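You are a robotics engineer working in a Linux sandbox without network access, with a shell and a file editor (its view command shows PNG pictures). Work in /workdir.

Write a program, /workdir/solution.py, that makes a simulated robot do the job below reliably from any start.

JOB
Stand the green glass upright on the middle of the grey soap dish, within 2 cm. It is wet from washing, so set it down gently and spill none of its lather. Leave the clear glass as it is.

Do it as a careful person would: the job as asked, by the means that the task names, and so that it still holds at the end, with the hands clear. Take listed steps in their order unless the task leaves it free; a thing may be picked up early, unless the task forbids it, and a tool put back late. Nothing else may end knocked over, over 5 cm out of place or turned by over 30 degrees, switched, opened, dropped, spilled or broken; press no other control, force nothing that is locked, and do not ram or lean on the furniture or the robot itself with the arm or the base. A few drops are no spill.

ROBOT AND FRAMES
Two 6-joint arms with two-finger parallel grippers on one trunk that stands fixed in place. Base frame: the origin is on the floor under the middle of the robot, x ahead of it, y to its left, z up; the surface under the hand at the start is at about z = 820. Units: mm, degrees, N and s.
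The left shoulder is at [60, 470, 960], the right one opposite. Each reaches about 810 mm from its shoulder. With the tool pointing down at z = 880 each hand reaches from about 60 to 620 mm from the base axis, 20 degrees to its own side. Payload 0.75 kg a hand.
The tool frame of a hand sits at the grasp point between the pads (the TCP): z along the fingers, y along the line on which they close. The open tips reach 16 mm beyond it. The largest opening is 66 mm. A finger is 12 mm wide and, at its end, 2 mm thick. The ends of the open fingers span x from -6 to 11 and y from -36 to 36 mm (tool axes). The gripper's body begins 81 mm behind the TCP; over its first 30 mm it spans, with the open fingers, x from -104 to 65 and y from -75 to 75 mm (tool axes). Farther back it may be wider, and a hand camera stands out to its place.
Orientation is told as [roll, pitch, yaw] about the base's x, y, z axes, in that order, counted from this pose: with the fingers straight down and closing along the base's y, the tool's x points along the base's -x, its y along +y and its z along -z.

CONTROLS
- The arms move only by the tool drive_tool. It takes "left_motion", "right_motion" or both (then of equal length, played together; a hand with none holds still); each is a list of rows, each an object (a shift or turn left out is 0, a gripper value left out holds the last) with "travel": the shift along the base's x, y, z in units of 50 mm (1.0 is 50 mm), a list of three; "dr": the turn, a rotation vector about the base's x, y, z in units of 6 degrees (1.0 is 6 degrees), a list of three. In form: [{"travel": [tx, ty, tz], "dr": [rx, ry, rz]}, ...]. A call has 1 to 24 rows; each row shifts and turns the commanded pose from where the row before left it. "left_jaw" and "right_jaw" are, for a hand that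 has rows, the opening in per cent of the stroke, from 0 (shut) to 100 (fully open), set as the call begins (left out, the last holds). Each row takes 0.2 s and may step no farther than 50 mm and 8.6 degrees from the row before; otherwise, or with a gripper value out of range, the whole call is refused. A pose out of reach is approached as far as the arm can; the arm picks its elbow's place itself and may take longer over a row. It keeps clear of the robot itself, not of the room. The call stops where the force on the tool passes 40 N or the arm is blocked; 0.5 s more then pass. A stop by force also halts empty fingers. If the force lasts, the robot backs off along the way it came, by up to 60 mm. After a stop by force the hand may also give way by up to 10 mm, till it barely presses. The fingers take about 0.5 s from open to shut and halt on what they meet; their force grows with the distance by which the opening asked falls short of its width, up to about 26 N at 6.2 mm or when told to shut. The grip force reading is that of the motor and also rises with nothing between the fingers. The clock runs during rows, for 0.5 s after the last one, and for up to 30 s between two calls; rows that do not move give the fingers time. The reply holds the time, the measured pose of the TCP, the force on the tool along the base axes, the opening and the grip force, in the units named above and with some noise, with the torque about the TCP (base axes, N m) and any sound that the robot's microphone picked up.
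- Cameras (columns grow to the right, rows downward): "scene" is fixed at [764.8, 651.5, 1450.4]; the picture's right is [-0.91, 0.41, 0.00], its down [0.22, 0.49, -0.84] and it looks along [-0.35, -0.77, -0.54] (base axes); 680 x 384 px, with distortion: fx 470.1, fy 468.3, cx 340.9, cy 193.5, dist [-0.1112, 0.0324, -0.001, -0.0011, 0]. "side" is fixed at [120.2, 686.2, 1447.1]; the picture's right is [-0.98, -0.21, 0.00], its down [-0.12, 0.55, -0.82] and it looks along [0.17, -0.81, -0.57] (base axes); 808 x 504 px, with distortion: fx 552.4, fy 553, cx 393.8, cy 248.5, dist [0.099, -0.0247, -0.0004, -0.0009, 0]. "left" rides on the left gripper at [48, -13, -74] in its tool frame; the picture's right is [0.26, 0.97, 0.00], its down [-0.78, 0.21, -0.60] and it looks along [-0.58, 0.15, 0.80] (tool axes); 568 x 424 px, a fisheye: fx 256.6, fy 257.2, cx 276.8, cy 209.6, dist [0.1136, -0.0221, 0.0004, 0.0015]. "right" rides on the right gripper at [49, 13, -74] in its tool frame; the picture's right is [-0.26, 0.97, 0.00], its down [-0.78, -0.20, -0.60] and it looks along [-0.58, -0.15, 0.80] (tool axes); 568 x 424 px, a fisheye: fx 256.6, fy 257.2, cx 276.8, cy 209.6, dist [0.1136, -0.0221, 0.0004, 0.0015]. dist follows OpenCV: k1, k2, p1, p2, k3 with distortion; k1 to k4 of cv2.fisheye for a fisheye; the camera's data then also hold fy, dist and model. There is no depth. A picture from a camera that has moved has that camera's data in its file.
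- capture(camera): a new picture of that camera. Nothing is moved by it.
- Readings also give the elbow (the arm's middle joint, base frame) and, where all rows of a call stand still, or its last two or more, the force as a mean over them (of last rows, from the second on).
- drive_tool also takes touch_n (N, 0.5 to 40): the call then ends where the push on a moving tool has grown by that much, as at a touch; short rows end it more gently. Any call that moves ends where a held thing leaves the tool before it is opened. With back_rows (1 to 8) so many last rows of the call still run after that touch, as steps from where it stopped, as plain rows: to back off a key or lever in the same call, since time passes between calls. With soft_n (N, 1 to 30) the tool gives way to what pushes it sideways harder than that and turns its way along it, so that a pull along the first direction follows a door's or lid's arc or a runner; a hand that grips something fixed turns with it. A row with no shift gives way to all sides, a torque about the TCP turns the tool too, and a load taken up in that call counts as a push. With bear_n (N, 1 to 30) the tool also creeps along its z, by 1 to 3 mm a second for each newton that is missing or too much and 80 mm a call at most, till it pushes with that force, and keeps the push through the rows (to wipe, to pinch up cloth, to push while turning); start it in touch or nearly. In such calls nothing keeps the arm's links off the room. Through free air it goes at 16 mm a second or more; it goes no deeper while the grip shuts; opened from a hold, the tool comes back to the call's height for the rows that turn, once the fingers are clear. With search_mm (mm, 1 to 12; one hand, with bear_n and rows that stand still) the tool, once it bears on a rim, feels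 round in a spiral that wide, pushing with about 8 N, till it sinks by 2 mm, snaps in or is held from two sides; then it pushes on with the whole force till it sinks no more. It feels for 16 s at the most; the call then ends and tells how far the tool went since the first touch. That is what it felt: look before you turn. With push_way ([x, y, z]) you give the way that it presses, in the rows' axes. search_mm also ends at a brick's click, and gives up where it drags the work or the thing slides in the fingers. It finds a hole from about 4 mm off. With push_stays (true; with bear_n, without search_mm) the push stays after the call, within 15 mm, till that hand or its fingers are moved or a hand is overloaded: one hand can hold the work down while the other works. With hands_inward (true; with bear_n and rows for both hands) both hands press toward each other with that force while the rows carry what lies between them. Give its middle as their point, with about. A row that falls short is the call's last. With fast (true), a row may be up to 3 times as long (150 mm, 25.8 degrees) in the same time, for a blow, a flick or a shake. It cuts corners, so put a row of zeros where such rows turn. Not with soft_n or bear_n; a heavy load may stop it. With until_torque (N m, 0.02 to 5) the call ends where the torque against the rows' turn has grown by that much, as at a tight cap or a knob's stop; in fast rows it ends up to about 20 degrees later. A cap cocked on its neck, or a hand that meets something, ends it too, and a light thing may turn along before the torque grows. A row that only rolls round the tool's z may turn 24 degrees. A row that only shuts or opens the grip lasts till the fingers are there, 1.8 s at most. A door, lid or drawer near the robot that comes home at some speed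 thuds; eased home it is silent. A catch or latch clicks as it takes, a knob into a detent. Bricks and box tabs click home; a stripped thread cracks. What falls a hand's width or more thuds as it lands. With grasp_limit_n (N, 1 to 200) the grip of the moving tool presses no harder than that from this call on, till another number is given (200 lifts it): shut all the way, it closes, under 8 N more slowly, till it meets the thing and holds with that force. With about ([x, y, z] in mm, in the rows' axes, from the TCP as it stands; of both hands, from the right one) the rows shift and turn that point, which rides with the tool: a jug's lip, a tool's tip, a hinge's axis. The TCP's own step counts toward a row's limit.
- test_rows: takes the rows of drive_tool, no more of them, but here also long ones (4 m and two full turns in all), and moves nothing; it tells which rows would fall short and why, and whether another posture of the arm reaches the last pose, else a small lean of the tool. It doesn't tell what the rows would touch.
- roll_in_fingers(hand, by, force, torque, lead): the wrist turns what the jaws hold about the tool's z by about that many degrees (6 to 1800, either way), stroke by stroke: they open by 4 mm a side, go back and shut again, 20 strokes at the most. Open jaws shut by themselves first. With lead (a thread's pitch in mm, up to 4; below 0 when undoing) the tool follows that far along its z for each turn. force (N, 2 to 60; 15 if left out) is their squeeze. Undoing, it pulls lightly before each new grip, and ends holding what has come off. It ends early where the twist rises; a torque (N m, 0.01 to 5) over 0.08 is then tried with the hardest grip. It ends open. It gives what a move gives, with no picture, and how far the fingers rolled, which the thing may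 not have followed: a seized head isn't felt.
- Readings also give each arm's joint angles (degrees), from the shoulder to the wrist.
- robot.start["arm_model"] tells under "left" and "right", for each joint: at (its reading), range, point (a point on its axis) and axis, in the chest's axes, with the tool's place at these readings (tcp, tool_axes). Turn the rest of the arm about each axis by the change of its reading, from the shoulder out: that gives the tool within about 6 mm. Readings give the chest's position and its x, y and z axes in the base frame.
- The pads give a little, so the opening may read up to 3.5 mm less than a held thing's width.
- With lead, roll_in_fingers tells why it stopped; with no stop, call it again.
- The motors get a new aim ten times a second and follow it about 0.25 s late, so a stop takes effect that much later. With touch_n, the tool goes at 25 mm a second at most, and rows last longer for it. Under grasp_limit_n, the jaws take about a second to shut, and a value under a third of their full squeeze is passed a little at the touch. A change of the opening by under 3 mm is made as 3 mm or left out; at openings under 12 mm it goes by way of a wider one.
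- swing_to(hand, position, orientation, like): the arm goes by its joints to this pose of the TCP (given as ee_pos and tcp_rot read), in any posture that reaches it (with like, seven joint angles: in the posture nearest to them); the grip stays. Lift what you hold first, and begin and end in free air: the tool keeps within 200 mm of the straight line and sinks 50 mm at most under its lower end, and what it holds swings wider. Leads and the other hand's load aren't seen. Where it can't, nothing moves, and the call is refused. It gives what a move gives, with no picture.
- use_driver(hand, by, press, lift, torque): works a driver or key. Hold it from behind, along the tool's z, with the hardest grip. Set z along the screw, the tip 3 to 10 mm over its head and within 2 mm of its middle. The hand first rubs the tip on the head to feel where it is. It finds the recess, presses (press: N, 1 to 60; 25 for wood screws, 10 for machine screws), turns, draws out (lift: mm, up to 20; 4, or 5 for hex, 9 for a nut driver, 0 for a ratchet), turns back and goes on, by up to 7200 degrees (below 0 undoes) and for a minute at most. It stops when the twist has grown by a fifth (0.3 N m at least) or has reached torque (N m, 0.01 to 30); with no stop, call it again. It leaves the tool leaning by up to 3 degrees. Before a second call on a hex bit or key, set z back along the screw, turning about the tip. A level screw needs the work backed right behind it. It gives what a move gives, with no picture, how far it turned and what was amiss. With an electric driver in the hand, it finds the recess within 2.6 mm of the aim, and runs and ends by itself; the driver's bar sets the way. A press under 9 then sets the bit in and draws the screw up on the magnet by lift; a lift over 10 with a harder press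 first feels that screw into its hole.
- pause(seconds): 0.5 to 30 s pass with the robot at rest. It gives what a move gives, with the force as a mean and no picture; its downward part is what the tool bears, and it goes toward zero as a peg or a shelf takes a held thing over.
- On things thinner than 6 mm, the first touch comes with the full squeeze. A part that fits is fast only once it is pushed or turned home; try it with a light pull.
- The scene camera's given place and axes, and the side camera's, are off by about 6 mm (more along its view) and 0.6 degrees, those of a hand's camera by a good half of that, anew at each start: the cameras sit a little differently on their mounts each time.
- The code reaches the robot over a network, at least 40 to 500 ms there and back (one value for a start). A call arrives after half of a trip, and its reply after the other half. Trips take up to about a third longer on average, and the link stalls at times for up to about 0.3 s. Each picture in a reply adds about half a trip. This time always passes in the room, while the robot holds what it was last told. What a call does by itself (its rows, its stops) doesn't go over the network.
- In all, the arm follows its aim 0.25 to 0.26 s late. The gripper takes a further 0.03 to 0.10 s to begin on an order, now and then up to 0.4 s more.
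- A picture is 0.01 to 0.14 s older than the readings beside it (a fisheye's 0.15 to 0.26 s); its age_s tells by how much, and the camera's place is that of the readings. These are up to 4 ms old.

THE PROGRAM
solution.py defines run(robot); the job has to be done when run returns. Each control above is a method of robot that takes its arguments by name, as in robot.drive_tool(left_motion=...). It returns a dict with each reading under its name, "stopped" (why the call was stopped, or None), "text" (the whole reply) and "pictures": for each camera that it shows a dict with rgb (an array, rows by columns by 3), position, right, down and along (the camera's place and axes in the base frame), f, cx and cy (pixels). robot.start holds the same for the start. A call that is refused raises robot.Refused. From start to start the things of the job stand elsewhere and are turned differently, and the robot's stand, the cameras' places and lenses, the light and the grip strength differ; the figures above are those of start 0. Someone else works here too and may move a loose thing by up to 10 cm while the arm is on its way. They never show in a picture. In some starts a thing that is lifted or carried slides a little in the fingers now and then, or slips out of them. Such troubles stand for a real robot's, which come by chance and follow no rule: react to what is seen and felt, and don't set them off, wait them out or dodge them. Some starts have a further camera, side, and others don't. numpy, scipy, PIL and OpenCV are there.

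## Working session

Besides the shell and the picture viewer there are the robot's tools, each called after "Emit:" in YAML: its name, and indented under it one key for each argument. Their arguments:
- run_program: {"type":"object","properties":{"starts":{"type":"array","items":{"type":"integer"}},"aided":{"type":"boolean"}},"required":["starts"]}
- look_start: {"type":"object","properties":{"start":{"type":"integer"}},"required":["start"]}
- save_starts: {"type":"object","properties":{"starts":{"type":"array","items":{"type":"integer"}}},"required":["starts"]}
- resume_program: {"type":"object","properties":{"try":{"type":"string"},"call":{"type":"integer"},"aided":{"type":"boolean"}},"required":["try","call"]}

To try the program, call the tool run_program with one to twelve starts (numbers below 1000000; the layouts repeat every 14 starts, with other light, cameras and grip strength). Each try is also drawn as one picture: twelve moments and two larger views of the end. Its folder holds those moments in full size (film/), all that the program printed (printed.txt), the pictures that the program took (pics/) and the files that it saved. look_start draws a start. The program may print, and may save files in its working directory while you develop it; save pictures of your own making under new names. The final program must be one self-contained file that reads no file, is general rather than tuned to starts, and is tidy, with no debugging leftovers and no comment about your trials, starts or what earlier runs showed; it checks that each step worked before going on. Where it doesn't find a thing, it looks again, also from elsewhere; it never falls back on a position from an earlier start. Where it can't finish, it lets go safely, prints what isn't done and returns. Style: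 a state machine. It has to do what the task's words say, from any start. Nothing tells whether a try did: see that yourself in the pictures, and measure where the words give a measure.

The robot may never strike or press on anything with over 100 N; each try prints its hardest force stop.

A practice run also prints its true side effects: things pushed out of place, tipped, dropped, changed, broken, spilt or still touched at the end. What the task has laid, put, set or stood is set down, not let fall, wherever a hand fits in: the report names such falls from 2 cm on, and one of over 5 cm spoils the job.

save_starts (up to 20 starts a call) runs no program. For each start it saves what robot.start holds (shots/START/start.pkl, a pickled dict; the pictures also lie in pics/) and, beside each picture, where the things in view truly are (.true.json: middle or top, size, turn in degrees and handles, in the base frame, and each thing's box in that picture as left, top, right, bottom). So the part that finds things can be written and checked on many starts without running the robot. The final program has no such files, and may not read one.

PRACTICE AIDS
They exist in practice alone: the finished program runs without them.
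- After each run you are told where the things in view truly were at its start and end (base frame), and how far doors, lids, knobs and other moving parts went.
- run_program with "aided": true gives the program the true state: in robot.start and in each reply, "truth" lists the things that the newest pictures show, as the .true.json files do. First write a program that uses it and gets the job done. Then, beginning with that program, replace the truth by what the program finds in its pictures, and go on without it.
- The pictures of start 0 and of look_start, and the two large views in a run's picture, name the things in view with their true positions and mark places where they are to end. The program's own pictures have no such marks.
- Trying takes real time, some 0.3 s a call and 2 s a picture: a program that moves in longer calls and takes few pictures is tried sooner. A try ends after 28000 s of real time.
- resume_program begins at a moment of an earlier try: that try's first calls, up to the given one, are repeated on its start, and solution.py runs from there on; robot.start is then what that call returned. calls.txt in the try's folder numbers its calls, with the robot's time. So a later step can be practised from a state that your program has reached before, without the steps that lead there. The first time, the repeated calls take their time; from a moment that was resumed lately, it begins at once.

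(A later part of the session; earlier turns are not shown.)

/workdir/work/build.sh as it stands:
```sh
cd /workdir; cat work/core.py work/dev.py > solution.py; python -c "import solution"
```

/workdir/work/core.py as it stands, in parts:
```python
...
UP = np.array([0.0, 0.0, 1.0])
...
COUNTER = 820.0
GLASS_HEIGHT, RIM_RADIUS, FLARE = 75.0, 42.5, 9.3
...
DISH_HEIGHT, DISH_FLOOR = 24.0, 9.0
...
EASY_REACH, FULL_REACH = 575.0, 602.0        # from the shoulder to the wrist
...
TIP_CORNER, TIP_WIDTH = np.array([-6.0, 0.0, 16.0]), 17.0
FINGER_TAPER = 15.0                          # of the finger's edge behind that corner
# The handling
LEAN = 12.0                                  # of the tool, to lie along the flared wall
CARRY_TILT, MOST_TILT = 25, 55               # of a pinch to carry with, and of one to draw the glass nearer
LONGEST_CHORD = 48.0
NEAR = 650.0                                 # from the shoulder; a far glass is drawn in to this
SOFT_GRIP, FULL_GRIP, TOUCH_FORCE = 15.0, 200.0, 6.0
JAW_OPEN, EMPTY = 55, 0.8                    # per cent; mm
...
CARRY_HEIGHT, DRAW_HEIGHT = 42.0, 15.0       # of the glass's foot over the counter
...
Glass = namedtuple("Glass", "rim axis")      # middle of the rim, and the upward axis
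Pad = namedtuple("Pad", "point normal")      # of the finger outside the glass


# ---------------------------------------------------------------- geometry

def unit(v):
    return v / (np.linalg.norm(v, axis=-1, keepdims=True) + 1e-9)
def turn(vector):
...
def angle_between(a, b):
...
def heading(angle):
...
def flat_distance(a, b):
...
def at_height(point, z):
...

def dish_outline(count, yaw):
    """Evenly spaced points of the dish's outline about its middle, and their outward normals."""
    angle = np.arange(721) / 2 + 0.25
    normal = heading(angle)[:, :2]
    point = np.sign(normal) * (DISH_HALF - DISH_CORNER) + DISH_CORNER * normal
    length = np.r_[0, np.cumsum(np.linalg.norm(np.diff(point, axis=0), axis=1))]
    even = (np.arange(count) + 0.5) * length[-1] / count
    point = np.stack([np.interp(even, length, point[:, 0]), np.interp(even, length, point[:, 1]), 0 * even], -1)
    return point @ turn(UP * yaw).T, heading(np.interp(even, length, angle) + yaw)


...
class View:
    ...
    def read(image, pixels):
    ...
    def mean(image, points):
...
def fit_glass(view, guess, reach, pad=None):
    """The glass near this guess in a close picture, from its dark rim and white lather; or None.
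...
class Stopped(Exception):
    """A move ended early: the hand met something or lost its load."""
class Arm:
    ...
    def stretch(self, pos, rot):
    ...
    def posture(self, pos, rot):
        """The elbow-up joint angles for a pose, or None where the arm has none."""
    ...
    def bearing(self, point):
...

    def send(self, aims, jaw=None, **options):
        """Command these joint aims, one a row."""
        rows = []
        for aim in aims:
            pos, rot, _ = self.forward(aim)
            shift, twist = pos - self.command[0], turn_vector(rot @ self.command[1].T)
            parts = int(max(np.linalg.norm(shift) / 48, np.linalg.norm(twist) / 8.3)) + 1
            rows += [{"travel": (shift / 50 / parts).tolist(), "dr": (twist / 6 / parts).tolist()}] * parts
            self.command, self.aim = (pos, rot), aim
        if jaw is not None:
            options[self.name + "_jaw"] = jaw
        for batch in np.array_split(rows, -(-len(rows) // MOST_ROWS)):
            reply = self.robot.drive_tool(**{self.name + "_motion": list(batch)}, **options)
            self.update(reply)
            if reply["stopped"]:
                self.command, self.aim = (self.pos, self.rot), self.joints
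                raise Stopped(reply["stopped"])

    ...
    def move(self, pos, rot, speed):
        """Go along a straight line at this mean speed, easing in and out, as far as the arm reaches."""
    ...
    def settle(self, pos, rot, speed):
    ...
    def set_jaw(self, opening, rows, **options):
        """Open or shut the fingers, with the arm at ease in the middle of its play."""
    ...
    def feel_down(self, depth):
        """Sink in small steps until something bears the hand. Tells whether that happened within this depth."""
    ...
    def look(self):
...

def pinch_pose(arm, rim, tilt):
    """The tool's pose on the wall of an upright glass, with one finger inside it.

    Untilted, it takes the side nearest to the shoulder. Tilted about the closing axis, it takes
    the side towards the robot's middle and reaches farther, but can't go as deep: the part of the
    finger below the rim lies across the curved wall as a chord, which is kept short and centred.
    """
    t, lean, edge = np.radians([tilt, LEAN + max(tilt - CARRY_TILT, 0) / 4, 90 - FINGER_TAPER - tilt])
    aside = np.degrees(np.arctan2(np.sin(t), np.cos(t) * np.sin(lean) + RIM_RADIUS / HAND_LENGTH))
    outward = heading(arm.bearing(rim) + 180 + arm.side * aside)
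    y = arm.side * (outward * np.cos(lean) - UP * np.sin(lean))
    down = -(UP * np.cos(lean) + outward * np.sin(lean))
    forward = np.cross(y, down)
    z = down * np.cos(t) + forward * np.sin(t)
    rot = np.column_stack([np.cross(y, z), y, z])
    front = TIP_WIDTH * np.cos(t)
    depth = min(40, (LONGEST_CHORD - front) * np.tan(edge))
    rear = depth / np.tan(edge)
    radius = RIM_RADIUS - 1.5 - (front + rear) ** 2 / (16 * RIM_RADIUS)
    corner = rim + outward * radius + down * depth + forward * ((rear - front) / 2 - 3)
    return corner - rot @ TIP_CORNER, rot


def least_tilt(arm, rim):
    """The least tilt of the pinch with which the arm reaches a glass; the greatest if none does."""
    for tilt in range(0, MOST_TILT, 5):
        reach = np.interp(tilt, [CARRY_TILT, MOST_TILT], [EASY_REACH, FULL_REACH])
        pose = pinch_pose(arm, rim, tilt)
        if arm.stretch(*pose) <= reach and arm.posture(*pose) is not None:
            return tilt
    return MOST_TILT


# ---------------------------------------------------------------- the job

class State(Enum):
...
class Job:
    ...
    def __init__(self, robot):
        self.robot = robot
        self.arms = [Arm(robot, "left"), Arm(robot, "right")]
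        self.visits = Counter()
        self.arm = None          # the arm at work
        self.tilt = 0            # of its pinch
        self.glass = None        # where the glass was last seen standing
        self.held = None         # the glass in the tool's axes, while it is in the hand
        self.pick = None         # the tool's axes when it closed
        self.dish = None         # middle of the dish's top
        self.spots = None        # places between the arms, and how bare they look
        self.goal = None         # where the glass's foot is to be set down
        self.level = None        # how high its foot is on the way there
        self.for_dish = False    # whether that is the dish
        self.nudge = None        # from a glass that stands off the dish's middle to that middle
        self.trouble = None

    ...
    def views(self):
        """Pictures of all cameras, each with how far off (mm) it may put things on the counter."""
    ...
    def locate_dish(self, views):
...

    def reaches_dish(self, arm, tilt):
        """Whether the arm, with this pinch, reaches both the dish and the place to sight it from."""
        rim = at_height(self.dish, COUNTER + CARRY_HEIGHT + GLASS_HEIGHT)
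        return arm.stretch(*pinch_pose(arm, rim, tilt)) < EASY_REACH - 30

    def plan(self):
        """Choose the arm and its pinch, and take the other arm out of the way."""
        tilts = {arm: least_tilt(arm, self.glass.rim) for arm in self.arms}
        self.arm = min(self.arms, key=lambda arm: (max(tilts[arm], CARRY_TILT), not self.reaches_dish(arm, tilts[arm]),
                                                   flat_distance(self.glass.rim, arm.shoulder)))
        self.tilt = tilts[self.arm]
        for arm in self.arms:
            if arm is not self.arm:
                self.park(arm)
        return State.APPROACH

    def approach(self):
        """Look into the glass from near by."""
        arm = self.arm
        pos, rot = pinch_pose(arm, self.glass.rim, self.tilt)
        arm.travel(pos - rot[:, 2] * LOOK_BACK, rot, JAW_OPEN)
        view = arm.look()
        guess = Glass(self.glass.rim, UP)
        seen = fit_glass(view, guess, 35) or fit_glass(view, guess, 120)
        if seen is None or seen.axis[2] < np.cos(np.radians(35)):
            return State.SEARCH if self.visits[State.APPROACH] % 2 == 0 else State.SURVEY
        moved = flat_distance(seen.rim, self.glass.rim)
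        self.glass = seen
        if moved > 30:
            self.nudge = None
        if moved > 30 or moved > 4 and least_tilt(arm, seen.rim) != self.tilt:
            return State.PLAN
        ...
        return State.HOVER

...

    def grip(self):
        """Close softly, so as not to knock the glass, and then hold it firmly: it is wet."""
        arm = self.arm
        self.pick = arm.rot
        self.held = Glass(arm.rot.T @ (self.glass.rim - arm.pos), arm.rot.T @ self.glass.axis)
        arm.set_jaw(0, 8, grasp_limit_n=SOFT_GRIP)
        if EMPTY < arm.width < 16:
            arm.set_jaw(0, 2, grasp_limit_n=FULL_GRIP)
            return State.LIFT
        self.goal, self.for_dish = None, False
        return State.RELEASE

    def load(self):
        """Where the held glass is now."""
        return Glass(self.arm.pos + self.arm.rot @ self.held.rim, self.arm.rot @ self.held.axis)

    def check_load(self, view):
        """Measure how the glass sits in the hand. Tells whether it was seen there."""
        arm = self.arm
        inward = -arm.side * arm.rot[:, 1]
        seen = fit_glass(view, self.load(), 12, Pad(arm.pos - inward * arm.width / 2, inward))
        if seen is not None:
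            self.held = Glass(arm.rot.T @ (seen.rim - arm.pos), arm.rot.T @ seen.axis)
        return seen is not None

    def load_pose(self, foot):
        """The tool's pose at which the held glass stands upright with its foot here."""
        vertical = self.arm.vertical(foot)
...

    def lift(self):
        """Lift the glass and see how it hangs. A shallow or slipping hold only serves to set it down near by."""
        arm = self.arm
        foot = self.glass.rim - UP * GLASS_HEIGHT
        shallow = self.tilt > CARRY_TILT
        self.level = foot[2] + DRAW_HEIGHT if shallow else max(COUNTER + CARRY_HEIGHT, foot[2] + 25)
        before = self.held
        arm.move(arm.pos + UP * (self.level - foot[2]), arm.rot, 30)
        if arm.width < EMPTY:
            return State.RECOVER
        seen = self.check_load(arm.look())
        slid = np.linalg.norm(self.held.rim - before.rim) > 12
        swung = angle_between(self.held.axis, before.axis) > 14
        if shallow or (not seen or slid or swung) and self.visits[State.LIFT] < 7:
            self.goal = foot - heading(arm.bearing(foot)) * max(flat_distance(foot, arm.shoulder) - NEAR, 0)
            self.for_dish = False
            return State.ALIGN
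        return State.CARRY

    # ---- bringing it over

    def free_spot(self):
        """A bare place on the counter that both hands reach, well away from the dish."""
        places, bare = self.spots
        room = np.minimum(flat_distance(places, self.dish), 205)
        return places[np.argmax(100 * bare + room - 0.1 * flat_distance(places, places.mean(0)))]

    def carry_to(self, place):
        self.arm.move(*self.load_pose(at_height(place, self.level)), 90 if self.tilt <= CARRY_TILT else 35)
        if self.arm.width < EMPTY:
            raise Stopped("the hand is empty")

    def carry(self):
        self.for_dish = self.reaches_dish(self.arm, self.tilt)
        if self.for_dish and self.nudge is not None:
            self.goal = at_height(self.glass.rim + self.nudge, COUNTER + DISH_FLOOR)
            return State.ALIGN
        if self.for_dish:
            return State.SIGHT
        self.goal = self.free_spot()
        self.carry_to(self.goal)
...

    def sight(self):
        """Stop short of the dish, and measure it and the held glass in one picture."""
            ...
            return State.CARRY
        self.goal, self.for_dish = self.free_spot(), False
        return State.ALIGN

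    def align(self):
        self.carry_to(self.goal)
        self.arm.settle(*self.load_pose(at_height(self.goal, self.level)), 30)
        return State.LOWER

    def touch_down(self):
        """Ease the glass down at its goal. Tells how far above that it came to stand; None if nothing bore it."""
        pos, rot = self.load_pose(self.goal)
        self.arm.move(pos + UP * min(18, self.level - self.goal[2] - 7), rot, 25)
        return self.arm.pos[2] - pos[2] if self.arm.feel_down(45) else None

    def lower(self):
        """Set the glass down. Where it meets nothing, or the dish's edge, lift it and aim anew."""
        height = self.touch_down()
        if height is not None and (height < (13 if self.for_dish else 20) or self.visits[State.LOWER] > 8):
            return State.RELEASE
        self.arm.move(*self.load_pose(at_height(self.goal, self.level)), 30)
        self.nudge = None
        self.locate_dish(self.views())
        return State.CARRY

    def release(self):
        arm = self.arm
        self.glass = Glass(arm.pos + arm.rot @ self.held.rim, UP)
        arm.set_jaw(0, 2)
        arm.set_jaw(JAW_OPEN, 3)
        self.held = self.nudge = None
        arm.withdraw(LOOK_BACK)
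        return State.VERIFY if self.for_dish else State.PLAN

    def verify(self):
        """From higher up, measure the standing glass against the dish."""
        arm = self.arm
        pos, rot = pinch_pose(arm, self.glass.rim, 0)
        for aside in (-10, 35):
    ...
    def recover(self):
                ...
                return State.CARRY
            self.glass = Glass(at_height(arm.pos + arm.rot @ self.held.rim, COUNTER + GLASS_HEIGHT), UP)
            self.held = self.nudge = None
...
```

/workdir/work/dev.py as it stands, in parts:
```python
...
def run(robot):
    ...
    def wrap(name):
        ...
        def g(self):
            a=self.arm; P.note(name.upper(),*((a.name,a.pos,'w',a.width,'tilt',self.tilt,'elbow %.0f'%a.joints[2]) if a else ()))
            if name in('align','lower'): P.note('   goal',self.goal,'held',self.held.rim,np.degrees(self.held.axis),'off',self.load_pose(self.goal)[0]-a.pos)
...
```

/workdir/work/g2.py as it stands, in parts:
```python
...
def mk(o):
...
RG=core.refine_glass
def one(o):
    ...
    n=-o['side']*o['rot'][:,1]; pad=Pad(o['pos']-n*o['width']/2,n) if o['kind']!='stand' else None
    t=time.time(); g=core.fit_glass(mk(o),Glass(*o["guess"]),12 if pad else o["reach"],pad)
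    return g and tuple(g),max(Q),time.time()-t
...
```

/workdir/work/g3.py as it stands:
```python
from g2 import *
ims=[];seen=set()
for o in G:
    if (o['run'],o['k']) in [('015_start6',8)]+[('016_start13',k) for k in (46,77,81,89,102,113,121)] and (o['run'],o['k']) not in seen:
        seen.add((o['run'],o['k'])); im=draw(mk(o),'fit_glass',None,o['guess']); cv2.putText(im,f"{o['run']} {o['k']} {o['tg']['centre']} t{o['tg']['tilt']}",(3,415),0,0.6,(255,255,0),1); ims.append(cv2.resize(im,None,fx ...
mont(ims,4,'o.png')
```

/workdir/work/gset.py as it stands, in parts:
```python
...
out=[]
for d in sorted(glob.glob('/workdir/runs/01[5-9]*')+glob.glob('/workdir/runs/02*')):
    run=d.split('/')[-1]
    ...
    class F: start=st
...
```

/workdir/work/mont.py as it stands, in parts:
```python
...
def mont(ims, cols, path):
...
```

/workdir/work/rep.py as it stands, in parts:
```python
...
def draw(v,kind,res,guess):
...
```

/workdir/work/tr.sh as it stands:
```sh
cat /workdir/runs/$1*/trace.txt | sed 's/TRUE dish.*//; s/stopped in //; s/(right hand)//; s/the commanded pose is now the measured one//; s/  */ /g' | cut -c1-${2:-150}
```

```bash
cd /workdir/work; cp core.py core_v3.py; python - <<'E'
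s=open('core.py').read()
def rep(a,b,n=1):
    global s
    assert s.count(a)==n,(s.count(a),a)
    s=s.replace(a,b)
rep('''LEAN = 12.0                                  # of the tool, to lie along the flared wall
CARRY_TILT, MOST_TILT = 25, 55               # of a pinch to carry with, and of one to draw the glass nearer
LONGEST_CHORD = 48.0
NEAR = 650.0                                 # from the shoulder; a far glass is drawn in to this
''','''LONGEST_CHORD = 48.0                         # of the wall that a tilted finger may span
FIRM_DEPTH = 32.0                            # of the fingertips below the rim, to carry with
NEAR = 645.0                                 # from the shoulder; a far glass is drawn in to this
''')
rep('''Pad = namedtuple("Pad", "point normal")      # of the finger outside the glass
''','''Pad = namedtuple("Pad", "point normal")      # of the finger outside the glass
Pinch = namedtuple("Pinch", "lean tilt")     # of the tool: with the flared wall, and about the closing axis

# By growing reach. The tilted ones hold less well, and only serve to draw the glass nearer.
PINCHES = [Pinch(lean, 0) for lean in (12, 15, 18)] + [Pinch(12 + 1.25 * i, 25 + 5 * i) for i in range(7)]
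''')
rep('''def pinch_pose(arm, rim, tilt):''','''def pinch_pose(arm, rim, pinch):''')
rep('''    t, lean, edge = np.radians([tilt, LEAN + max(tilt - CARRY_TILT, 0) / 4, 90 - FINGER_TAPER - tilt])
''','''    t, lean, edge = np.radians([pinch.tilt, pinch.lean, 90 - FINGER_TAPER - pinch.tilt])
''')
a=s[s.index('def least_tilt'):s.index('# ---------------------------------------------------------------- the job')]
rep(a,'''def best_pinch(arm, rim):
    """The first of the pinches with which the arm reaches a glass; the last if none does."""
    for pinch in PINCHES:
        reach = np.interp(pinch.tilt, [25, 55], [EASY_REACH, FULL_REACH])
        pose = pinch_pose(arm, rim, pinch)
        if arm.stretch(*pose) <= reach and arm.posture(*pose) is not None:
            break
    return pinch


''')
rep('''def dish_outline(count, yaw):''','''def seated(glass, pad):
    """The glass as it lies once its wall is pressed flat against the pad."""
    rot = turn(unit(np.cross(glass.axis, pad.normal)) * (angle_between(glass.axis, pad.normal) - 90 + FLARE))
    rim = rot @ (glass.rim - pad.point)
    gap = rim @ pad.normal - RIM_RADIUS * np.cos(np.radians(FLARE))
    return Glass(pad.point + rim - pad.normal * gap, rot @ glass.axis)


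def dish_outline(count, yaw):''')
rep('''    def send(self, aims''','''    def outer_pad(self):
        inward = -self.side * self.rot[:, 1]
        return Pad(self.pos - inward * self.width / 2, inward)

    def send(self, aims''')
rep('''        self.tilt = 0            # of its pinch
''','''        self.pinch = None        # how it takes the glass
''')
rep('''        self.pick = None         # the tool's axes when it closed
''','''        self.firm = False        # whether that hold is fit to carry with
        self.pick = None         # the tool's axes when it closed
''')
rep('''    def reaches_dish(self, arm, tilt):
        """Whether the arm, with this pinch, reaches both the dish and the place to sight it from."""''','''    def reaches_dish(self, arm):
        """Whether the arm reaches both the dish and the place to sight it from."""''')
rep('pinch_pose(arm, rim, tilt)) < EASY_REACH - 30','pinch_pose(arm, rim, PINCHES[0])) < EASY_REACH - 30')
rep('''        tilts = {arm: least_tilt(arm, self.glass.rim) for arm in self.arms}
        self.arm = min(self.arms, key=lambda arm: (max(tilts[arm], CARRY_TILT), not self.reaches_dish(arm, tilts[arm]),
                                                   flat_distance(self.glass.rim, arm.shoulder)))
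        self.tilt = tilts[self.arm]
''','''        pinches = {arm: best_pinch(arm, self.glass.rim) for arm in self.arms}
        self.arm = min(self.arms, key=lambda arm: (pinches[arm].tilt, not self.reaches_dish(arm),
                                                   flat_distance(self.glass.rim, arm.shoulder)))
        self.pinch = pinches[self.arm]
''')
rep('least_tilt(arm, seen.rim) != self.tilt','best_pinch(arm, seen.rim) != self.pinch')
s=s.replace('.rim, self.tilt)','.rim, self.pinch)')
rep('pinch_pose(arm, self.glass.rim, 0)','pinch_pose(arm, self.glass.rim, PINCHES[0])')
a=s[s.index('    def grip(self):'):s.index('    def load_pose(self')]
rep(a,'''    def grip(self):
        """Close softly, so as not to knock the glass, and then hold it firmly: it is wet."""
        arm = self.arm
        self.pick, self.firm, self.for_dish = arm.rot, False, False
        self.hold(self.glass)
        arm.set_jaw(0, 8, grasp_limit_n=SOFT_GRIP)
        if not EMPTY < arm.width < 16:
            return State.RELEASE
        arm.set_jaw(0, 2, grasp_limit_n=FULL_GRIP)
        self.hold(seated(self.load(), arm.outer_pad()))
        return State.LIFT

    def hold(self, glass):
        self.held = Glass(self.arm.rot.T @ (glass.rim - self.arm.pos), self.arm.rot.T @ glass.axis)

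    def load(self):
        """Where the held glass is now."""
        return Glass(self.arm.pos + self.arm.rot @ self.held.rim, self.arm.rot @ self.held.axis)

    def check_load(self, view):
        """Measure how the glass sits in the hand. Tells whether it was seen there."""
        seen = fit_glass(view, self.load(), 12, self.arm.outer_pad())
        if seen is not None:
            self.hold(seen)
        return seen is not None

''')
a=s[s.index('    def lift(self):'):s.index('    def sight(self):')]
rep(a,'''    def lift(self):
        """Lift the glass, and see whether it hangs deep and straight enough in the fingers to be carried."""
        arm = self.arm
        foot = self.glass.rim[2] - GLASS_HEIGHT
        self.level = foot + DRAW_HEIGHT if self.pinch.tilt else max(COUNTER + CARRY_HEIGHT, foot + 25)
        before = self.held
        arm.move(arm.pos + UP * (self.level - foot), arm.rot, 30)
        if arm.width < EMPTY:
            return State.RECOVER
        if not self.pinch.tilt:
            seen = self.check_load(arm.look())
            deep = (self.held.rim - TIP_CORNER) @ self.held.axis > FIRM_DEPTH
            straight = angle_between(self.held.axis, before.axis) < 14
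            self.firm = seen and deep and straight or self.visits[State.LIFT] > 7
        return State.CARRY

    # ---- bringing it over

    def resting_place(self):
        """Where to set the glass on the counter for a new grip.

        With a firm hold, that is a bare place that both hands reach, well away from the dish.
        With any other, it is where the glass stood, or as much nearer as a firm hold needs.
        """
        if not self.firm:
            foot = self.glass.rim - UP * GLASS_HEIGHT
            return foot - heading(self.arm.bearing(foot)) * max(flat_distance(foot, self.arm.shoulder) - NEAR, 0)
        places, bare = self.spots
        room = np.minimum(flat_distance(places, self.dish), 205)
        return places[np.argmax(100 * bare + room - 0.1 * flat_distance(places, places.mean(0)))]

    def carry_to(self, place):
        self.arm.move(*self.load_pose(at_height(place, self.level)), 90 if self.firm else 35)
        if self.arm.width < EMPTY:
            raise Stopped("the hand is empty")

    def carry(self):
        """Choose where this hand takes the glass."""
        self.for_dish = self.firm and self.reaches_dish(self.arm)
        if not self.for_dish:
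            self.goal = self.resting_place()
        elif self.nudge is not None:
            self.goal = at_height(self.glass.rim + self.nudge, COUNTER + DISH_FLOOR)
        else:
            return State.SIGHT
        return State.ALIGN

''')
rep('self.free_spot(), False','self.resting_place(), False',2)
a=s[s.index('    def align(self):'):s.index('    def release(self):')]
rep(a,'''    def align(self):
        """Bring the glass over its goal."""
        self.carry_to(self.goal)
        if self.for_dish:
            self.arm.settle(*self.load_pose(at_height(self.goal, self.level)), 30)
        else:
            self.check_load(self.arm.look())
        return State.LOWER

    def height(self):
        """How far the glass's foot is above its goal."""
        return self.arm.pos[2] - self.load_pose(self.goal)[0][2]

    def touch_down(self):
        """Ease the glass down at its goal. Tells whether something bore it."""
        pos, rot = self.load_pose(self.goal)
        self.arm.move(pos + UP * min(18, self.height() - 7), rot, 25)
        return self.arm.feel_down(45)

    def lower(self):
        """Set the glass down. An early touch means that it has slid, or else that it met an edge: then aim anew."""
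        if self.touch_down():
            most = 13 if self.for_dish else 20
            if self.height() > most:
                self.check_load(self.arm.look())
            if self.height() <= most or not self.firm or self.visits[State.LOWER] > 8:
                return State.RELEASE
        self.arm.move(*self.load_pose(at_height(self.goal, self.level)), 30)
        self.nudge = None
        self.locate_dish(self.views())
        return State.CARRY

''')
rep('self.glass = Glass(arm.pos + arm.rot @ self.held.rim, UP)','self.glass = Glass(self.load().rim, UP)')
rep('at_height(arm.pos + arm.rot @ self.held.rim, COUNTER','at_height(self.load().rim, COUNTER')
open('core.py','w').write(s)
d=open('dev.py').read()
d=d.replace("'tilt',self.tilt,","'pinch',self.pinch and tuple(self.pinch),")
open('dev.py','w').write(d)
E
grep -n "self.tilt\|CARRY_TILT\|MOST_TILT\|LEAN\|free_spot\|least_tilt" core.py; awk 'length>120{print FILENAME": "FNR": "length}' core.py; sed -i "s/'\/workdir\/runs\/02\*')/'\/workdir\/runs\/0[23]*')/" gset.py; python gset.py; python g2.py lift 0 0; sed 's/Glass(\*o\["guess"\]),12/(seated(Glass(*o["guess"]),pad) if pad else Glass(*o["guess"])),12/' g2.py > g3.py; python g3.py lift 0 0
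```

```text
741 Counter({'stand': 500, 'later': 121, 'lift': 120})
NONE 016_start13 14 0.3977929180558323
NONE 029_start73 19 0.39504272003644686
mean [-0.2  0.2  0.1] median 1.65 p90 4.37 max 9.5 tilt rms 2.2 q 0.73
NONE 016_start13 14 0.3962521977609114
NONE 029_start73 19 0.3641724375617255
mean [-0.2  0.2  0.1] median 1.59 p90 4.15 max 8.9 tilt rms 2.2 q 0.73
```

```bash
cd /workdir/work; python - <<'E'
s=open('core.py').read()
a=s[s.index("        if not self.pinch.tilt:\n"):s.index("    # ---- bringing it over")]
s=s.replace(a,'''        seen = self.check_load(arm.look())
        deep = (self.held.rim - TIP_CORNER) @ self.held.axis > FIRM_DEPTH
        straight = angle_between(self.held.axis, before.axis) < 14
        self.firm = self.pinch.tilt == 0 and (seen and deep and straight or self.visits[State.LIFT] > 7)
        return State.CARRY

''')
open('core.py','w').write(s)
E
sh build.sh
```

```text
(no output)
```

Emit:
run_program:
  starts: [90,76,73,25,67,63,65,30]
  aided: true

```text
start 90: the program ran to its end; ended at 114 s after 80 calls; force stops 2, the hardest at 40 N; side effects: none; picture: runs/032_start90/film.png
truly, at the start (base frame, mm): glass middle [786.0, -393.0, 857.0], turned -138.0 degrees; soap dish middle [422.0, 159.0, 832.0], turned -126.0 degrees; microfibre cloth middle [534.0, -427.0, 827.0], its own corners [[467.0, -348.0, 821.0], [465.0, -361.0, 823.0], [461.0, -359.0, 827.0], [472.0, -351.0, 831.0]], 27% lying open; notice card middle [477.0, -620.0, 820.0], turned -90.0 degrees
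truly, at the end (base frame, mm): glass middle [427.0, 162.0, 867.0], turned -70.0 degrees; soap dish middle [422.0, 159.0, 832.0], turned -126.0 degrees; white lid middle [585.0, 445.0, 1030.0], turned -60.0 degrees; water bottle middle [585.0, 445.0, 926.0], turned -60.0 degrees; microfibre cloth middle [534.0, -427.0, 827.0], its own corners [[467.0, -348.0, 821.0], [465.0, -361.0, 823.0], [461.0, -359.0, 827.0], [472.0, -351.0, 831.0]], 27% lying open; dish soap pump middle [673.0, 499.0, 991.0], slid to -0.0 (shut 0.0, open 15.0); notice card middle [477.0, -620.0, 820.0], turned -90.0 degrees
truly, parts that move: dish soap pump slides from 0 (shut) to 15 (open) mm: -0 at the start, -0 to -0 on the way, -0 at the end; top right drawer slides from 0 (shut) to 380 (open) mm: 0 at the start, 0 to 0 on the way, 0 at the end; tap lever turns from 0 (shut) to 25 (open) degrees: -0 at the start, -0 to -0 on the way, -0 at the end; drain stopper turns from 0 (shut) to 90 (open) degrees: 90 at the start, 90 to 90 on the way, 90 at the end; temperature lever turns from -45 (shut) to 45 (open) degrees: -3 at the start, -3 to -3 on the way, -3 at the end; foam soap pump slides from 0 (shut) to 15 (open) mm: -0 at the start, -0 to -0 on the way, -0 at the end; socket lid turns from 0 (shut) to 100 (open) degrees: -0 at the start, -0 to -0 on the way, -0 at the end
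The green glass stands on the soap dish, 6 mm from its middle.

start 76: the program ran to its end; ended at 175 s after 126 calls; force stops 2, the hardest at 40 N; side effects: none; picture: runs/032_start76/film.png
truly, at the start (base frame, mm): glass middle [786.0, -393.0, 857.0], turned -138.0 degrees; soap dish middle [422.0, 159.0, 832.0], turned -126.0 degrees; water bottle middle [585.0, 445.0, 926.0], turned -60.0 degrees
truly, at the end (base frame, mm): glass middle [427.0, 163.0, 867.0], turned -72.0 degrees; soap dish middle [422.0, 159.0, 832.0], turned -126.0 degrees; white lid middle [585.0, 445.0, 1030.0], turned -60.0 degrees; water bottle middle [585.0, 445.0, 926.0], turned -60.0 degrees; microfibre cloth middle [534.0, -427.0, 827.0], its own corners [[467.0, -348.0, 821.0], [465.0, -361.0, 823.0], [461.0, -359.0, 827.0], [472.0, -351.0, 831.0]], 27% lying open; dish soap pump middle [673.0, 499.0, 991.0], slid to -0.0 (shut 0.0, open 15.0); top right drawer middle [431.0, 420.0, 664.0], slid to 0.0 (shut 0.0, open 380.0); notice card middle [477.0, -620.0, 820.0], turned -90.0 degrees
truly, parts that move: top right drawer slides from 0 (shut) to 380 (open) mm: 0 at the start, 0 to 0 on the way, 0 at the end; tap lever turns from 0 (shut) to 25 (open) degrees: -0 at the start, -0 to -0 on the way, -0 at the end; temperature lever turns from -45 (shut) to 45 (open) degrees: -3 at the start, -3 to -3 on the way, -3 at the end; drain stopper turns from 0 (shut) to 90 (open) degrees: 90 at the start, 90 to 90 on the way, 90 at the end; foam soap pump slides from 0 (shut) to 15 (open) mm: -0 at the start, -0 to -0 on the way, -0 at the end; socket lid turns from 0 (shut) to 100 (open) degrees: -0 at the start, -0 to -0 on the way, -0 at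 the end; dish soap pump slides from 0 (shut) to 15 (open) mm: -0 at the start, -0 to -0 on the way, -0 at the end
The green glass stands on the soap dish, 7 mm from its middle.

start 73: the program ran to its end; ended at 172 s after 100 calls; force stops 0; side effects: none; picture: runs/032_start73/film.png
truly, at the start (base frame, mm): glass middle [710.0, -373.0, 857.0], turned 57.0 degrees; soap dish middle [340.0, 200.0, 832.0], turned 180.0 degrees; white lid middle [585.0, 445.0, 1030.0], turned -60.0 degrees; microfibre cloth middle [534.0, -427.0, 827.0], its own corners [[467.0, -348.0, 821.0], [465.0, -361.0, 823.0], [461.0, -359.0, 827.0], [472.0, -351.0, 831.0]], 27% lying open; water bottle middle [585.0, 445.0, 926.0], turned -60.0 degrees
truly, at the end (base frame, mm): glass middle [337.0, 196.0, 867.0], turned 126.0 degrees; soap dish middle [340.0, 200.0, 832.0], turned 180.0 degrees; white lid middle [585.0, 445.0, 1030.0], turned -60.0 degrees; water bottle middle [585.0, 445.0, 926.0], turned -60.0 degrees; microfibre cloth middle [534.0, -427.0, 827.0], its own corners [[467.0, -348.0, 821.0], [465.0, -361.0, 823.0], [461.0, -359.0, 827.0], [472.0, -351.0, 831.0]], 27% lying open; dish soap pump middle [673.0, 499.0, 991.0], slid to -0.0 (shut 0.0, open 15.0); top right drawer middle [431.0, 420.0, 664.0], slid to 0.0 (shut 0.0, open 380.0); notice card middle [477.0, -620.0, 820.0], turned -90.0 degrees
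truly, parts that move: dish soap pump slides from 0 (shut) to 15 (open) mm: -0 at the start, -0 to -0 on the way, -0 at the end; top right drawer slides from 0 (shut) to 380 (open) mm: 0 at the start, 0 to 0 on the way, 0 at the end; foam soap pump slides from 0 (shut) to 15 (open) mm: -0 at the start, -0 to -0 on the way, -0 at the end; socket lid turns from 0 (shut) to 100 (open) degrees: -0 at the start, -0 to -0 on the way, -0 at the end; tap lever turns from 0 (shut) to 25 (open) degrees: -0 at the start, -0 to -0 on the way, -0 at the end; temperature lever turns from -45 (shut) to 45 (open) degrees: -3 at the start, -3 to -3 on the way, -3 at the end; drain stopper turns from 0 (shut) to 90 (open) degrees: 90 at the start, 90 to 90 on the way, 90 at the end
The green glass stands on the soap dish, 5 mm from its middle.

start 25: the program ran to its end; ended at 116 s after 77 calls; force stops 0; side effects: none; picture: runs/032_start25/film.png
truly, at the start (base frame, mm): glass middle [731.0, -375.0, 857.0], turned -164.0 degrees; soap dish middle [305.0, 147.0, 832.0], turned 67.0 degrees; microfibre cloth middle [534.0, -427.0, 827.0], its own corners [[467.0, -348.0, 821.0], [465.0, -361.0, 823.0], [461.0, -359.0, 827.0], [472.0, -351.0, 831.0]], 27% lying open; glass middle [685.0, -518.0, 862.0], turned -90.0 degrees; notice card middle [477.0, -620.0, 820.0], turned -90.0 degrees; foam soap pump middle [839.0, -509.0, 980.0], slid to -0.0 (shut 0.0, open 15.0)
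truly, at the end (base frame, mm): glass middle [305.0, 150.0, 867.0], turned -88.0 degrees; soap dish middle [305.0, 147.0, 832.0], turned 67.0 degrees; white lid middle [585.0, 445.0, 1030.0], turned -60.0 degrees; water bottle middle [585.0, 445.0, 926.0], turned -60.0 degrees; microfibre cloth middle [534.0, -427.0, 827.0], its own corners [[467.0, -348.0, 821.0], [465.0, -361.0, 823.0], [461.0, -359.0, 827.0], [472.0, -351.0, 831.0]], 27% lying open; dish soap pump middle [673.0, 499.0, 991.0], slid to -0.0 (shut 0.0, open 15.0); top right drawer middle [431.0, 420.0, 664.0], slid to 0.0 (shut 0.0, open 380.0); notice card middle [477.0, -620.0, 820.0], turned -90.0 degrees
truly, parts that move: foam soap pump slides from 0 (shut) to 15 (open) mm: -0 at the start, -0 to -0 on the way, -0 at the end; dish soap pump slides from 0 (shut) to 15 (open) mm: -0 at the start, -0 to -0 on the way, -0 at the end; tap lever turns from 0 (shut) to 25 (open) degrees: -0 at the start, -0 to -0 on the way, -0 at the end; temperature lever turns from -45 (shut) to 45 (open) degrees: -3 at the start, -3 to -3 on the way, -3 at the end; socket lid turns from 0 (shut) to 100 (open) degrees: -0 at the start, -0 to -0 on the way, -0 at the end; drain stopper turns from 0 (shut) to 90 (open) degrees: 90 at the start, 90 to 90 on the way, 90 at the end; top right drawer slides from 0 (shut) to 380 (open) mm: 0 at the start, 0 to 0 on the way, 0 at the end
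The green glass stands on the soap dish, 3 mm from its middle.

start 67: the program ran to its end; ended at 141 s after 76 calls; force stops 0; side effects: none; picture: runs/032_start67/film.png
truly, at the start (base frame, mm): glass middle [731.0, -375.0, 857.0], turned -164.0 degrees; soap dish middle [305.0, 147.0, 832.0], turned 67.0 degrees; microfibre cloth middle [534.0, -427.0, 827.0], its own corners [[467.0, -348.0, 821.0], [465.0, -361.0, 823.0], [461.0, -359.0, 827.0], [472.0, -351.0, 831.0]], 27% lying open
truly, at the end (base frame, mm): glass middle [313.0, 148.0, 867.0], turned -112.0 degrees; soap dish middle [305.0, 147.0, 832.0], turned 67.0 degrees; white lid middle [585.0, 445.0, 1030.0], turned -60.0 degrees; water bottle middle [585.0, 445.0, 926.0], turned -60.0 degrees; microfibre cloth middle [534.0, -427.0, 827.0], its own corners [[467.0, -348.0, 821.0], [465.0, -361.0, 823.0], [461.0, -359.0, 827.0], [472.0, -351.0, 831.0]], 27% lying open; dish soap pump middle [673.0, 499.0, 991.0], slid to -0.0 (shut 0.0, open 15.0); top right drawer middle [431.0, 420.0, 664.0], slid to 0.0 (shut 0.0, open 380.0); notice card middle [477.0, -620.0, 820.0], turned -90.0 degrees
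truly, parts that move: dish soap pump slides from 0 (shut) to 15 (open) mm: -0 at the start, -0 to -0 on the way, -0 at the end; top right drawer slides from 0 (shut) to 380 (open) mm: 0 at the start, 0 to 0 on the way, 0 at the end; tap lever turns from 0 (shut) to 25 (open) degrees: -0 at the start, -0 to -0 on the way, -0 at the end; drain stopper turns from 0 (shut) to 90 (open) degrees: 90 at the start, 90 to 90 on the way, 90 at the end; temperature lever turns from -45 (shut) to 45 (open) degrees: -3 at the start, -3 to -3 on the way, -3 at the end; foam soap pump slides from 0 (shut) to 15 (open) mm: -0 at the start, -0 to -0 on the way, -0 at the end; socket lid turns from 0 (shut) to 100 (open) degrees: -0 at the start, -0 to -0 on the way, -0 at the end
The green glass stands on the soap dish, 9 mm from its middle.

start 63: the program ran to its end; ended at 114 s after 78 calls; force stops 0; side effects: none; picture: runs/032_start63/film.png
truly, at the start (base frame, mm): glass middle [734.0, -397.0, 857.0], turned -80.0 degrees; soap dish middle [423.0, 261.0, 832.0], turned -18.0 degrees; microfibre cloth middle [584.0, -427.0, 827.0], its own corners [[517.0, -348.0, 821.0], [515.0, -361.0, 823.0], [511.0, -359.0, 827.0], [522.0, -351.0, 831.0]], 27% lying open; white lid middle [635.0, 445.0, 1030.0], turned -60.0 degrees
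truly, at the end (base frame, mm): glass middle [427.0, 261.0, 867.0], turned 2.0 degrees; soap dish middle [423.0, 261.0, 832.0], turned -18.0 degrees; white lid middle [635.0, 445.0, 1030.0], turned -60.0 degrees; water bottle middle [635.0, 445.0, 926.0], turned -60.0 degrees; microfibre cloth middle [584.0, -427.0, 827.0], its own corners [[517.0, -348.0, 821.0], [515.0, -361.0, 823.0], [511.0, -359.0, 827.0], [522.0, -351.0, 831.0]], 27% lying open
truly, parts that move: drain stopper turns from 0 (shut) to 90 (open) degrees: 90 at the start, 90 to 90 on the way, 90 at the end; tap lever turns from 0 (shut) to 25 (open) degrees: -0 at the start, -0 to -0 on the way, -0 at the end; foam soap pump slides from 0 (shut) to 15 (open) mm: -0 at the start, -0 to -0 on the way, -0 at the end; temperature lever turns from -45 (shut) to 45 (open) degrees: -3 at the start, -3 to -3 on the way, -3 at the end; socket lid turns from 0 (shut) to 100 (open) degrees: -0 at the start, -0 to -0 on the way, -0 at the end; dish soap pump slides from 0 (shut) to 15 (open) mm: -0 at the start, -0 to -0 on the way, -0 at the end
The green glass stands on the soap dish, 6 mm from its middle.

start 65: the program ran to its end; ended at 132 s after 75 calls; force stops 0; side effects: none; picture: runs/032_start65/film.png
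truly, at the start (base frame, mm): glass middle [761.0, -399.0, 857.0], turned 164.0 degrees; soap dish middle [424.0, 213.0, 832.0], turned 16.0 degrees
truly, at the end (base frame, mm): glass middle [428.0, 216.0, 867.0], turned -121.0 degrees; soap dish middle [424.0, 213.0, 832.0], turned 16.0 degrees; white lid middle [635.0, 445.0, 1030.0], turned -60.0 degrees; water bottle middle [635.0, 445.0, 926.0], turned -60.0 degrees; microfibre cloth middle [584.0, -427.0, 827.0], its own corners [[517.0, -348.0, 821.0], [515.0, -361.0, 823.0], [511.0, -359.0, 827.0], [522.0, -351.0, 831.0]], 27% lying open
truly, parts that move: drain stopper turns from 0 (shut) to 90 (open) degrees: 90 at the start, 90 to 90 on the way, 90 at the end; tap lever turns from 0 (shut) to 25 (open) degrees: -0 at the start, -0 to -0 on the way, -0 at the end; temperature lever turns from -45 (shut) to 45 (open) degrees: -3 at the start, -3 to -3 on the way, -3 at the end; foam soap pump slides from 0 (shut) to 15 (open) mm: -0 at the start, -0 to -0 on the way, -0 at the end; socket lid turns from 0 (shut) to 100 (open) degrees: -0 at the start, -0 to -0 on the way, -0 at the end; dish soap pump slides from 0 (shut) to 15 (open) mm: -0 at the start, -0 to -0 on the way, -0 at the end
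The green glass stands on the soap dish, 7 mm from its middle.

start 30: the program ran to its end; ended at 91 s after 51 calls; force stops 0; side effects: none; picture: runs/032_start30/film.png
truly, at the start (base frame, mm): glass middle [704.0, -426.0, 857.0], turned -179.0 degrees; soap dish middle [402.0, 137.0, 832.0], turned 97.0 degrees; microfibre cloth middle [534.0, -427.0, 827.0], its own corners [[467.0, -348.0, 821.0], [465.0, -361.0, 823.0], [461.0, -359.0, 827.0], [472.0, -351.0, 831.0]], 27% lying open; notice card middle [477.0, -620.0, 820.0], turned -90.0 degrees
truly, at the end (base frame, mm): glass middle [402.0, 139.0, 867.0], turned -101.0 degrees; soap dish middle [402.0, 137.0, 832.0], turned 97.0 degrees; white lid middle [585.0, 445.0, 1030.0], turned -60.0 degrees; water bottle middle [585.0, 445.0, 926.0], turned -60.0 degrees; microfibre cloth middle [534.0, -427.0, 827.0], its own corners [[467.0, -348.0, 821.0], [465.0, -361.0, 823.0], [461.0, -359.0, 827.0], [472.0, -351.0, 831.0]], 27% lying open; dish soap pump middle [673.0, 499.0, 991.0], slid to -0.0 (shut 0.0, open 15.0); notice card middle [477.0, -620.0, 820.0], turned -90.0 degrees; top right drawer middle [431.0, 420.0, 664.0], slid to 0.0 (shut 0.0, open 380.0)
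truly, parts that move: dish soap pump slides from 0 (shut) to 15 (open) mm: -0 at the start, -0 to -0 on the way, -0 at the end; top right drawer slides from 0 (shut) to 380 (open) mm: 0 at the start, 0 to 0 on the way, 0 at the end; foam soap pump slides from 0 (shut) to 15 (open) mm: -0 at the start, -0 to -0 on the way, -0 at the end; socket lid turns from 0 (shut) to 100 (open) degrees: -0 at the start, -0 to -0 on the way, -0 at the end; tap lever turns from 0 (shut) to 25 (open) degrees: -0 at the start, -0 to -0 on the way, -0 at the end; temperature lever turns from -45 (shut) to 45 (open) degrees: -3 at the start, -3 to -3 on the way, -3 at the end; drain stopper turns from 0 (shut) to 90 (open) degrees: 90 at the start, 90 to 90 on the way, 90 at the end
The green glass stands on the soap dish, 2 mm from its middle.
```

```bash
cd /workdir/work; python depth.py 032; for d in ../runs/032_*; do echo $(basename $d) $(grep " GRIP" $d/trace.txt | sed 's/.*pinch//; s/ //g') $(grep -c STOP $d/trace.txt); done
```

```text
3225 |r42>42 41 |r40>43 41 |l40>41 40
3230 |r38>41 30 |l39>39 41
3263 |r31>32 34 |r39>39 40 |l40>41 43
3265 |r29>29 28 |r42>44 33 |l38>42 40
3267 |r39>42 41 |r42>41 42 |l40>39 42
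3273 |r39>29 38 |r42>22 32 |r40>36 37 |l37>37 33
3276 |r30>19 19 |r40>-- -- |r42>39 28 |l38>32 31 |l39>38 40
3290 |r29>23 23 |r41>39 35 |l40>41 42
032_start25 (12.0,25)elbow47 (15,0)elbow49 (12,0)elbow69 0
032_start30 (15,0)elbow51 (12,0)elbow78 0
032_start63 (13.25,30)elbow54 (15,0)elbow48 (12,0)elbow78 0
032_start65 (14.5,35)elbow48 (15,0)elbow51 (12,0)elbow78 0
032_start67 (13.25,30)elbow55 (15,0)elbow49 (12,0)elbow70 0
032_start73 (18,0)elbow49 (15,0)elbow50 (12,0)elbow47 (12,0)elbow81 0
032_start76 (15.75,40)elbow37 (12,0)elbow49 (12,0)elbow49 (12,0)elbow76 (12,0)elbow77 2
032_start90 (15.75,40)elbow36 (12,0)elbow47 (12,0)elbow77 2
```

```bash
cd /workdir/work; sh tr.sh 032_start76 130 | sed -n '/GRIP/,$p' | grep -v "APPROACH\|HOVER\|PLAN\|CARRY\|goal" | sed -n '14,34p'; echo; sh tr.sh 032_start73 130 | awk '/ GRIP/{p=1} /RELEASE/{if(p)print; p=0} p' | grep -v "CARRY\|goal\|held" | head -18; python rep.py 032_start76 none 0.75
```

```text
 49.0 cap 42 right TRUE glass [696.0, -407.0, 857.0] tilt 0 
 49.0 glass q0.92 mid [ 691.2 -407.8 848.9] axis [ 2.8 -1.1] d [-5.7 -5.7 4.1]
 50.8 cap 45 right TRUE glass [696.0, -407.0, 857.0] tilt 0 
 50.8 glass q0.92 mid [ 692.4 -409.5 848.3] axis [ 2.8 -0.8] d [ 1.2 -1.5 -0.6]
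 50.8 STRADDLE right [ 647.2 -412.9 918.2] w 36.8 pinch (12, 0) elbow 52
 53.5 cap 48 right TRUE glass [696.0, -407.0, 857.0] tilt 0 
 53.5 glass q0.90 mid [ 695.8 -410.2 849.5] axis [ 2.8 -1.1] d [ 3.4 -0.9 1.2]
 55.9 GRIP right [ 664.4 -415.2 865.3] w 36.8 pinch (12, 0) elbow 49
 59.5 LIFT right [ 662.2 -415.9 863.9] w 2.8 pinch (12, 0) elbow 49
 59.5 held [ 0.8 40.5 -18.3] [ -1.5 9.3 -56.5]
 62.1 cap 55 right TRUE glass [697.0, -406.0, 901.0] tilt 5 
 62.1 glass q0.30 NONE
 62.1 ALIGN right [ 662.1 -416.8 906.1] w 2.8 pinch (12, 0) elbow 40
 64.1 cap 58 right TRUE glass [696.0, -407.0, 910.0] tilt 4 
 64.1 glass q0.40 NONE
 64.1 LOWER right [ 661.2 -417.3 916.4] w 2.8 pinch (12, 0) elbow 35
 72.9 RELEASE right [ 658.3 -413.3 865.1] w 2.8 pinch (12, 0) elbow 46
 72.9 off [-0.2 2.7 1.5]
 79.0 cap 71 right TRUE glass [696.0, -403.0, 857.0] tilt 0 
 79.0 glass q0.89 mid [ 689.9 -403.6 848. ] axis [ 2.6 -1.1] d [-3.5 4.1 -3.7]
 81.2 cap 74 right TRUE glass [696.0, -403.0, 857.0] tilt 0 

 13.3 GRIP right [ 680. -380.2 869.2] w 36.0 pinch (18, 0) elbow 49
 18.1 LIFT right [ 678.4 -380.2 864.4] w 3.8 pinch (18, 0) elbow 50
 20.7 cap 14 right TRUE glass [713.0, -369.0, 902.0] tilt 9 
 20.7 glass q0.55 mid [ 721.5 -368.6 890.6] axis [-13.2 -4.7] d [ 1.8 4.4 -5.5]
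 20.7 ALIGN right [ 677.8 -379.9 905.5] w 3.8 pinch (18, 0) elbow 45
 24.8 cap 17 right TRUE glass [683.0, -378.0, 915.0] tilt 5 
 24.8 glass q0.56 mid [ 684.2 -380.8 909.7] axis [3.2 2.8] d [-1.6 0. 5.8]
 24.8 LOWER right [ 649.4 -388.9 928.3] w 3.8 pinch (18, 0) elbow 26
 39.0 RELEASE right [ 665.5 -387. 875.2] w 3.8 pinch (18, 0) elbow 43
 52.6 GRIP right [ 670.1 -385.2 865.5] w 36.8 pinch (15, 0) elbow 50
 57.1 LIFT right [ 668.1 -385.7 865. ] w 3.8 pinch (15, 0) elbow 50
 59.8 cap 43 right TRUE glass [704.0, -375.0, 894.0] tilt 5 
 59.8 glass q0.56 mid [ 710.8 -374.1 882.4] axis [-9.2 -4. ] d [ 3.5 3.2 -15.1]
 59.8 ALIGN right [ 667.3 -385.6 906.5] w 3.8 pinch (15, 0) elbow 43
 63.1 cap 46 right TRUE glass [684.0, -381.0, 920.0] tilt 5 
 63.1 glass q0.65 mid [ 685.6 -383.4 915. ] axis [2.9 3.8] d [-1.2 0.1 5.7]
 63.1 LOWER right [ 649.9 -390.8 939.6] w 3.8 pinch (15, 0) elbow 23
 73.6 RELEASE right [ 658.7 -388.8 873. ] w 3.8 pinch (15, 0) elbow 44
2
```

View /workdir/work/o.png

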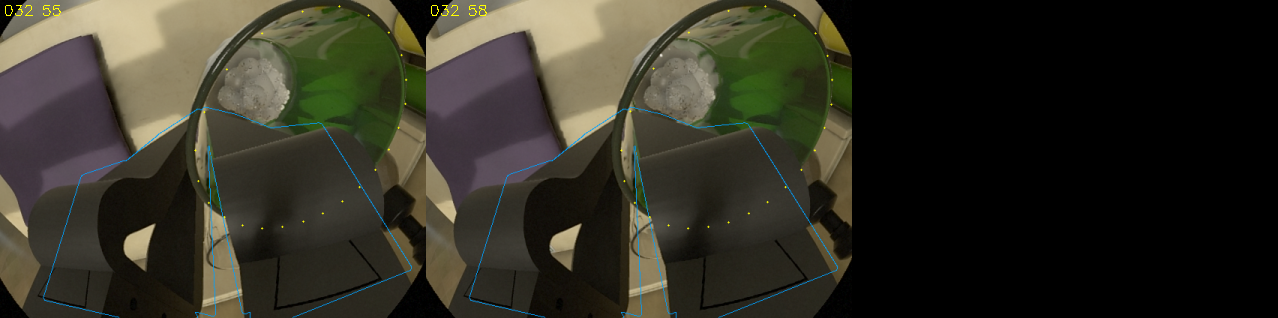

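```bash
cd /workdir/work; python gset.py; cat > g4.py <<'E'
from g2 import *
sel=[tuple(x.split(':')) for x in sys.argv[1:]]; ims=[]
for o in G:
    if (o['run'],str(o['k'])) not in sel: continue
    v=mk(o); n=-o['side']*o['rot'][:,1]; pad=Pad(o['pos']-n*o['width']/2,n); F=[]
    def r(view,first,pad): x=RG(view,first,pad); F.append((x,first)); return x
    core.refine_glass=r; g=core.fit_glass(v,Glass(*o['guess']),12,pad); print(o['run'],o['k'],'true tilt',o['tg']['tilt'])
    for (q,g),f in F:
        lean=np.degrees(np.arcsin(g.axis@n)); print('  q%.2f'%q,'err',g.rim-37.5*g.axis-o['tg']['centre']-o['stand'][0],'tilt %.0f'%angle_between(g.axis,o['stand'][1]),'lean %.1f gap %.1f'%(lean,(g.rim-pad.point)@n-RIM_RADIUS*np.cos(np.radians(lean))),'depth %.0f'%((g.rim-o['pos']-o['rot']@TIP_CORNER)@g.axis))
    g=max(F,key=lambda f:f[0][0])[0][1]
    im=cv2.resize(draw(v,'fit_glass',g,o['guess'])[:330,200:],None,fx=1.5,fy=1.5); ims.append(im)
mont(ims,3,'o.png')
E
python g4.py 032_start73:14 032_start73:43 032_start76:55
```

```text
886 Counter({'stand': 593, 'later': 147, 'lift': 146})
032_start73 14 true tilt 9
  q0.47 err [-2.6 -0.   0.3] tilt 6 lean 12.8 gap -0.9 depth 43
  q0.45 err [-2.5  0.   0.3] tilt 6 lean 12.7 gap -0.9 depth 42
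  q0.46 err [-2.1  0.2 -0.1] tilt 6 lean 12.3 gap -0.8 depth 42
  q0.44 err [-2.1  0.2 -0.1] tilt 6 lean 12.3 gap -0.9 depth 42
  q0.48 err [-2.1  0.2 -0.1] tilt 6 lean 12.3 gap -0.8 depth 42
  q0.55 err [ 7.5  3.3 -6.3] tilt 15 lean 3.6 gap 0.2 depth 28
032_start73 43 true tilt 5
  q0.51 err [-2.2  0.2 -0.8] tilt 3 lean 12.0 gap -0.7 depth 35
  q0.52 err [-2.2  0.2 -0.8] tilt 3 lean 12.1 gap -0.7 depth 35
  q0.54 err [-2.3  0.2 -0.8] tilt 3 lean 12.1 gap -0.6 depth 35
  q0.51 err [-2.1  0.1 -1. ] tilt 3 lean 12.0 gap -0.6 depth 34
  q0.50 err [-2.   0.2 -1. ] tilt 3 lean 12.0 gap -0.6 depth 34
  q0.56 err [ 5.5  3.8 -6.7] tilt 11 lean 4.0 gap -0.2 depth 22
032_start76 55 true tilt 5
  q0.30 err [ 1.  -1.3 -0.1] tilt 4 lean 9.9 gap -0.7 depth 41
  q0.28 err [ 1.3 -3.5 -1. ] tilt 6 lean 9.7 gap -0.9 depth 40
  q0.19 err [-1.5 -7.   2.6] tilt 10 lean 12.4 gap -1.1 depth 45
  q0.27 err [ 1.  -3.5 -0.8] tilt 6 lean 10.2 gap -0.7 depth 41
  q0.23 err [-1.1 -7.1  1.6] tilt 10 lean 12.2 gap -1.1 depth 44
  q0.28 err [ 1.7 -2.5 -1.8] tilt 5 lean 9.1 gap -1.0 depth 39
```

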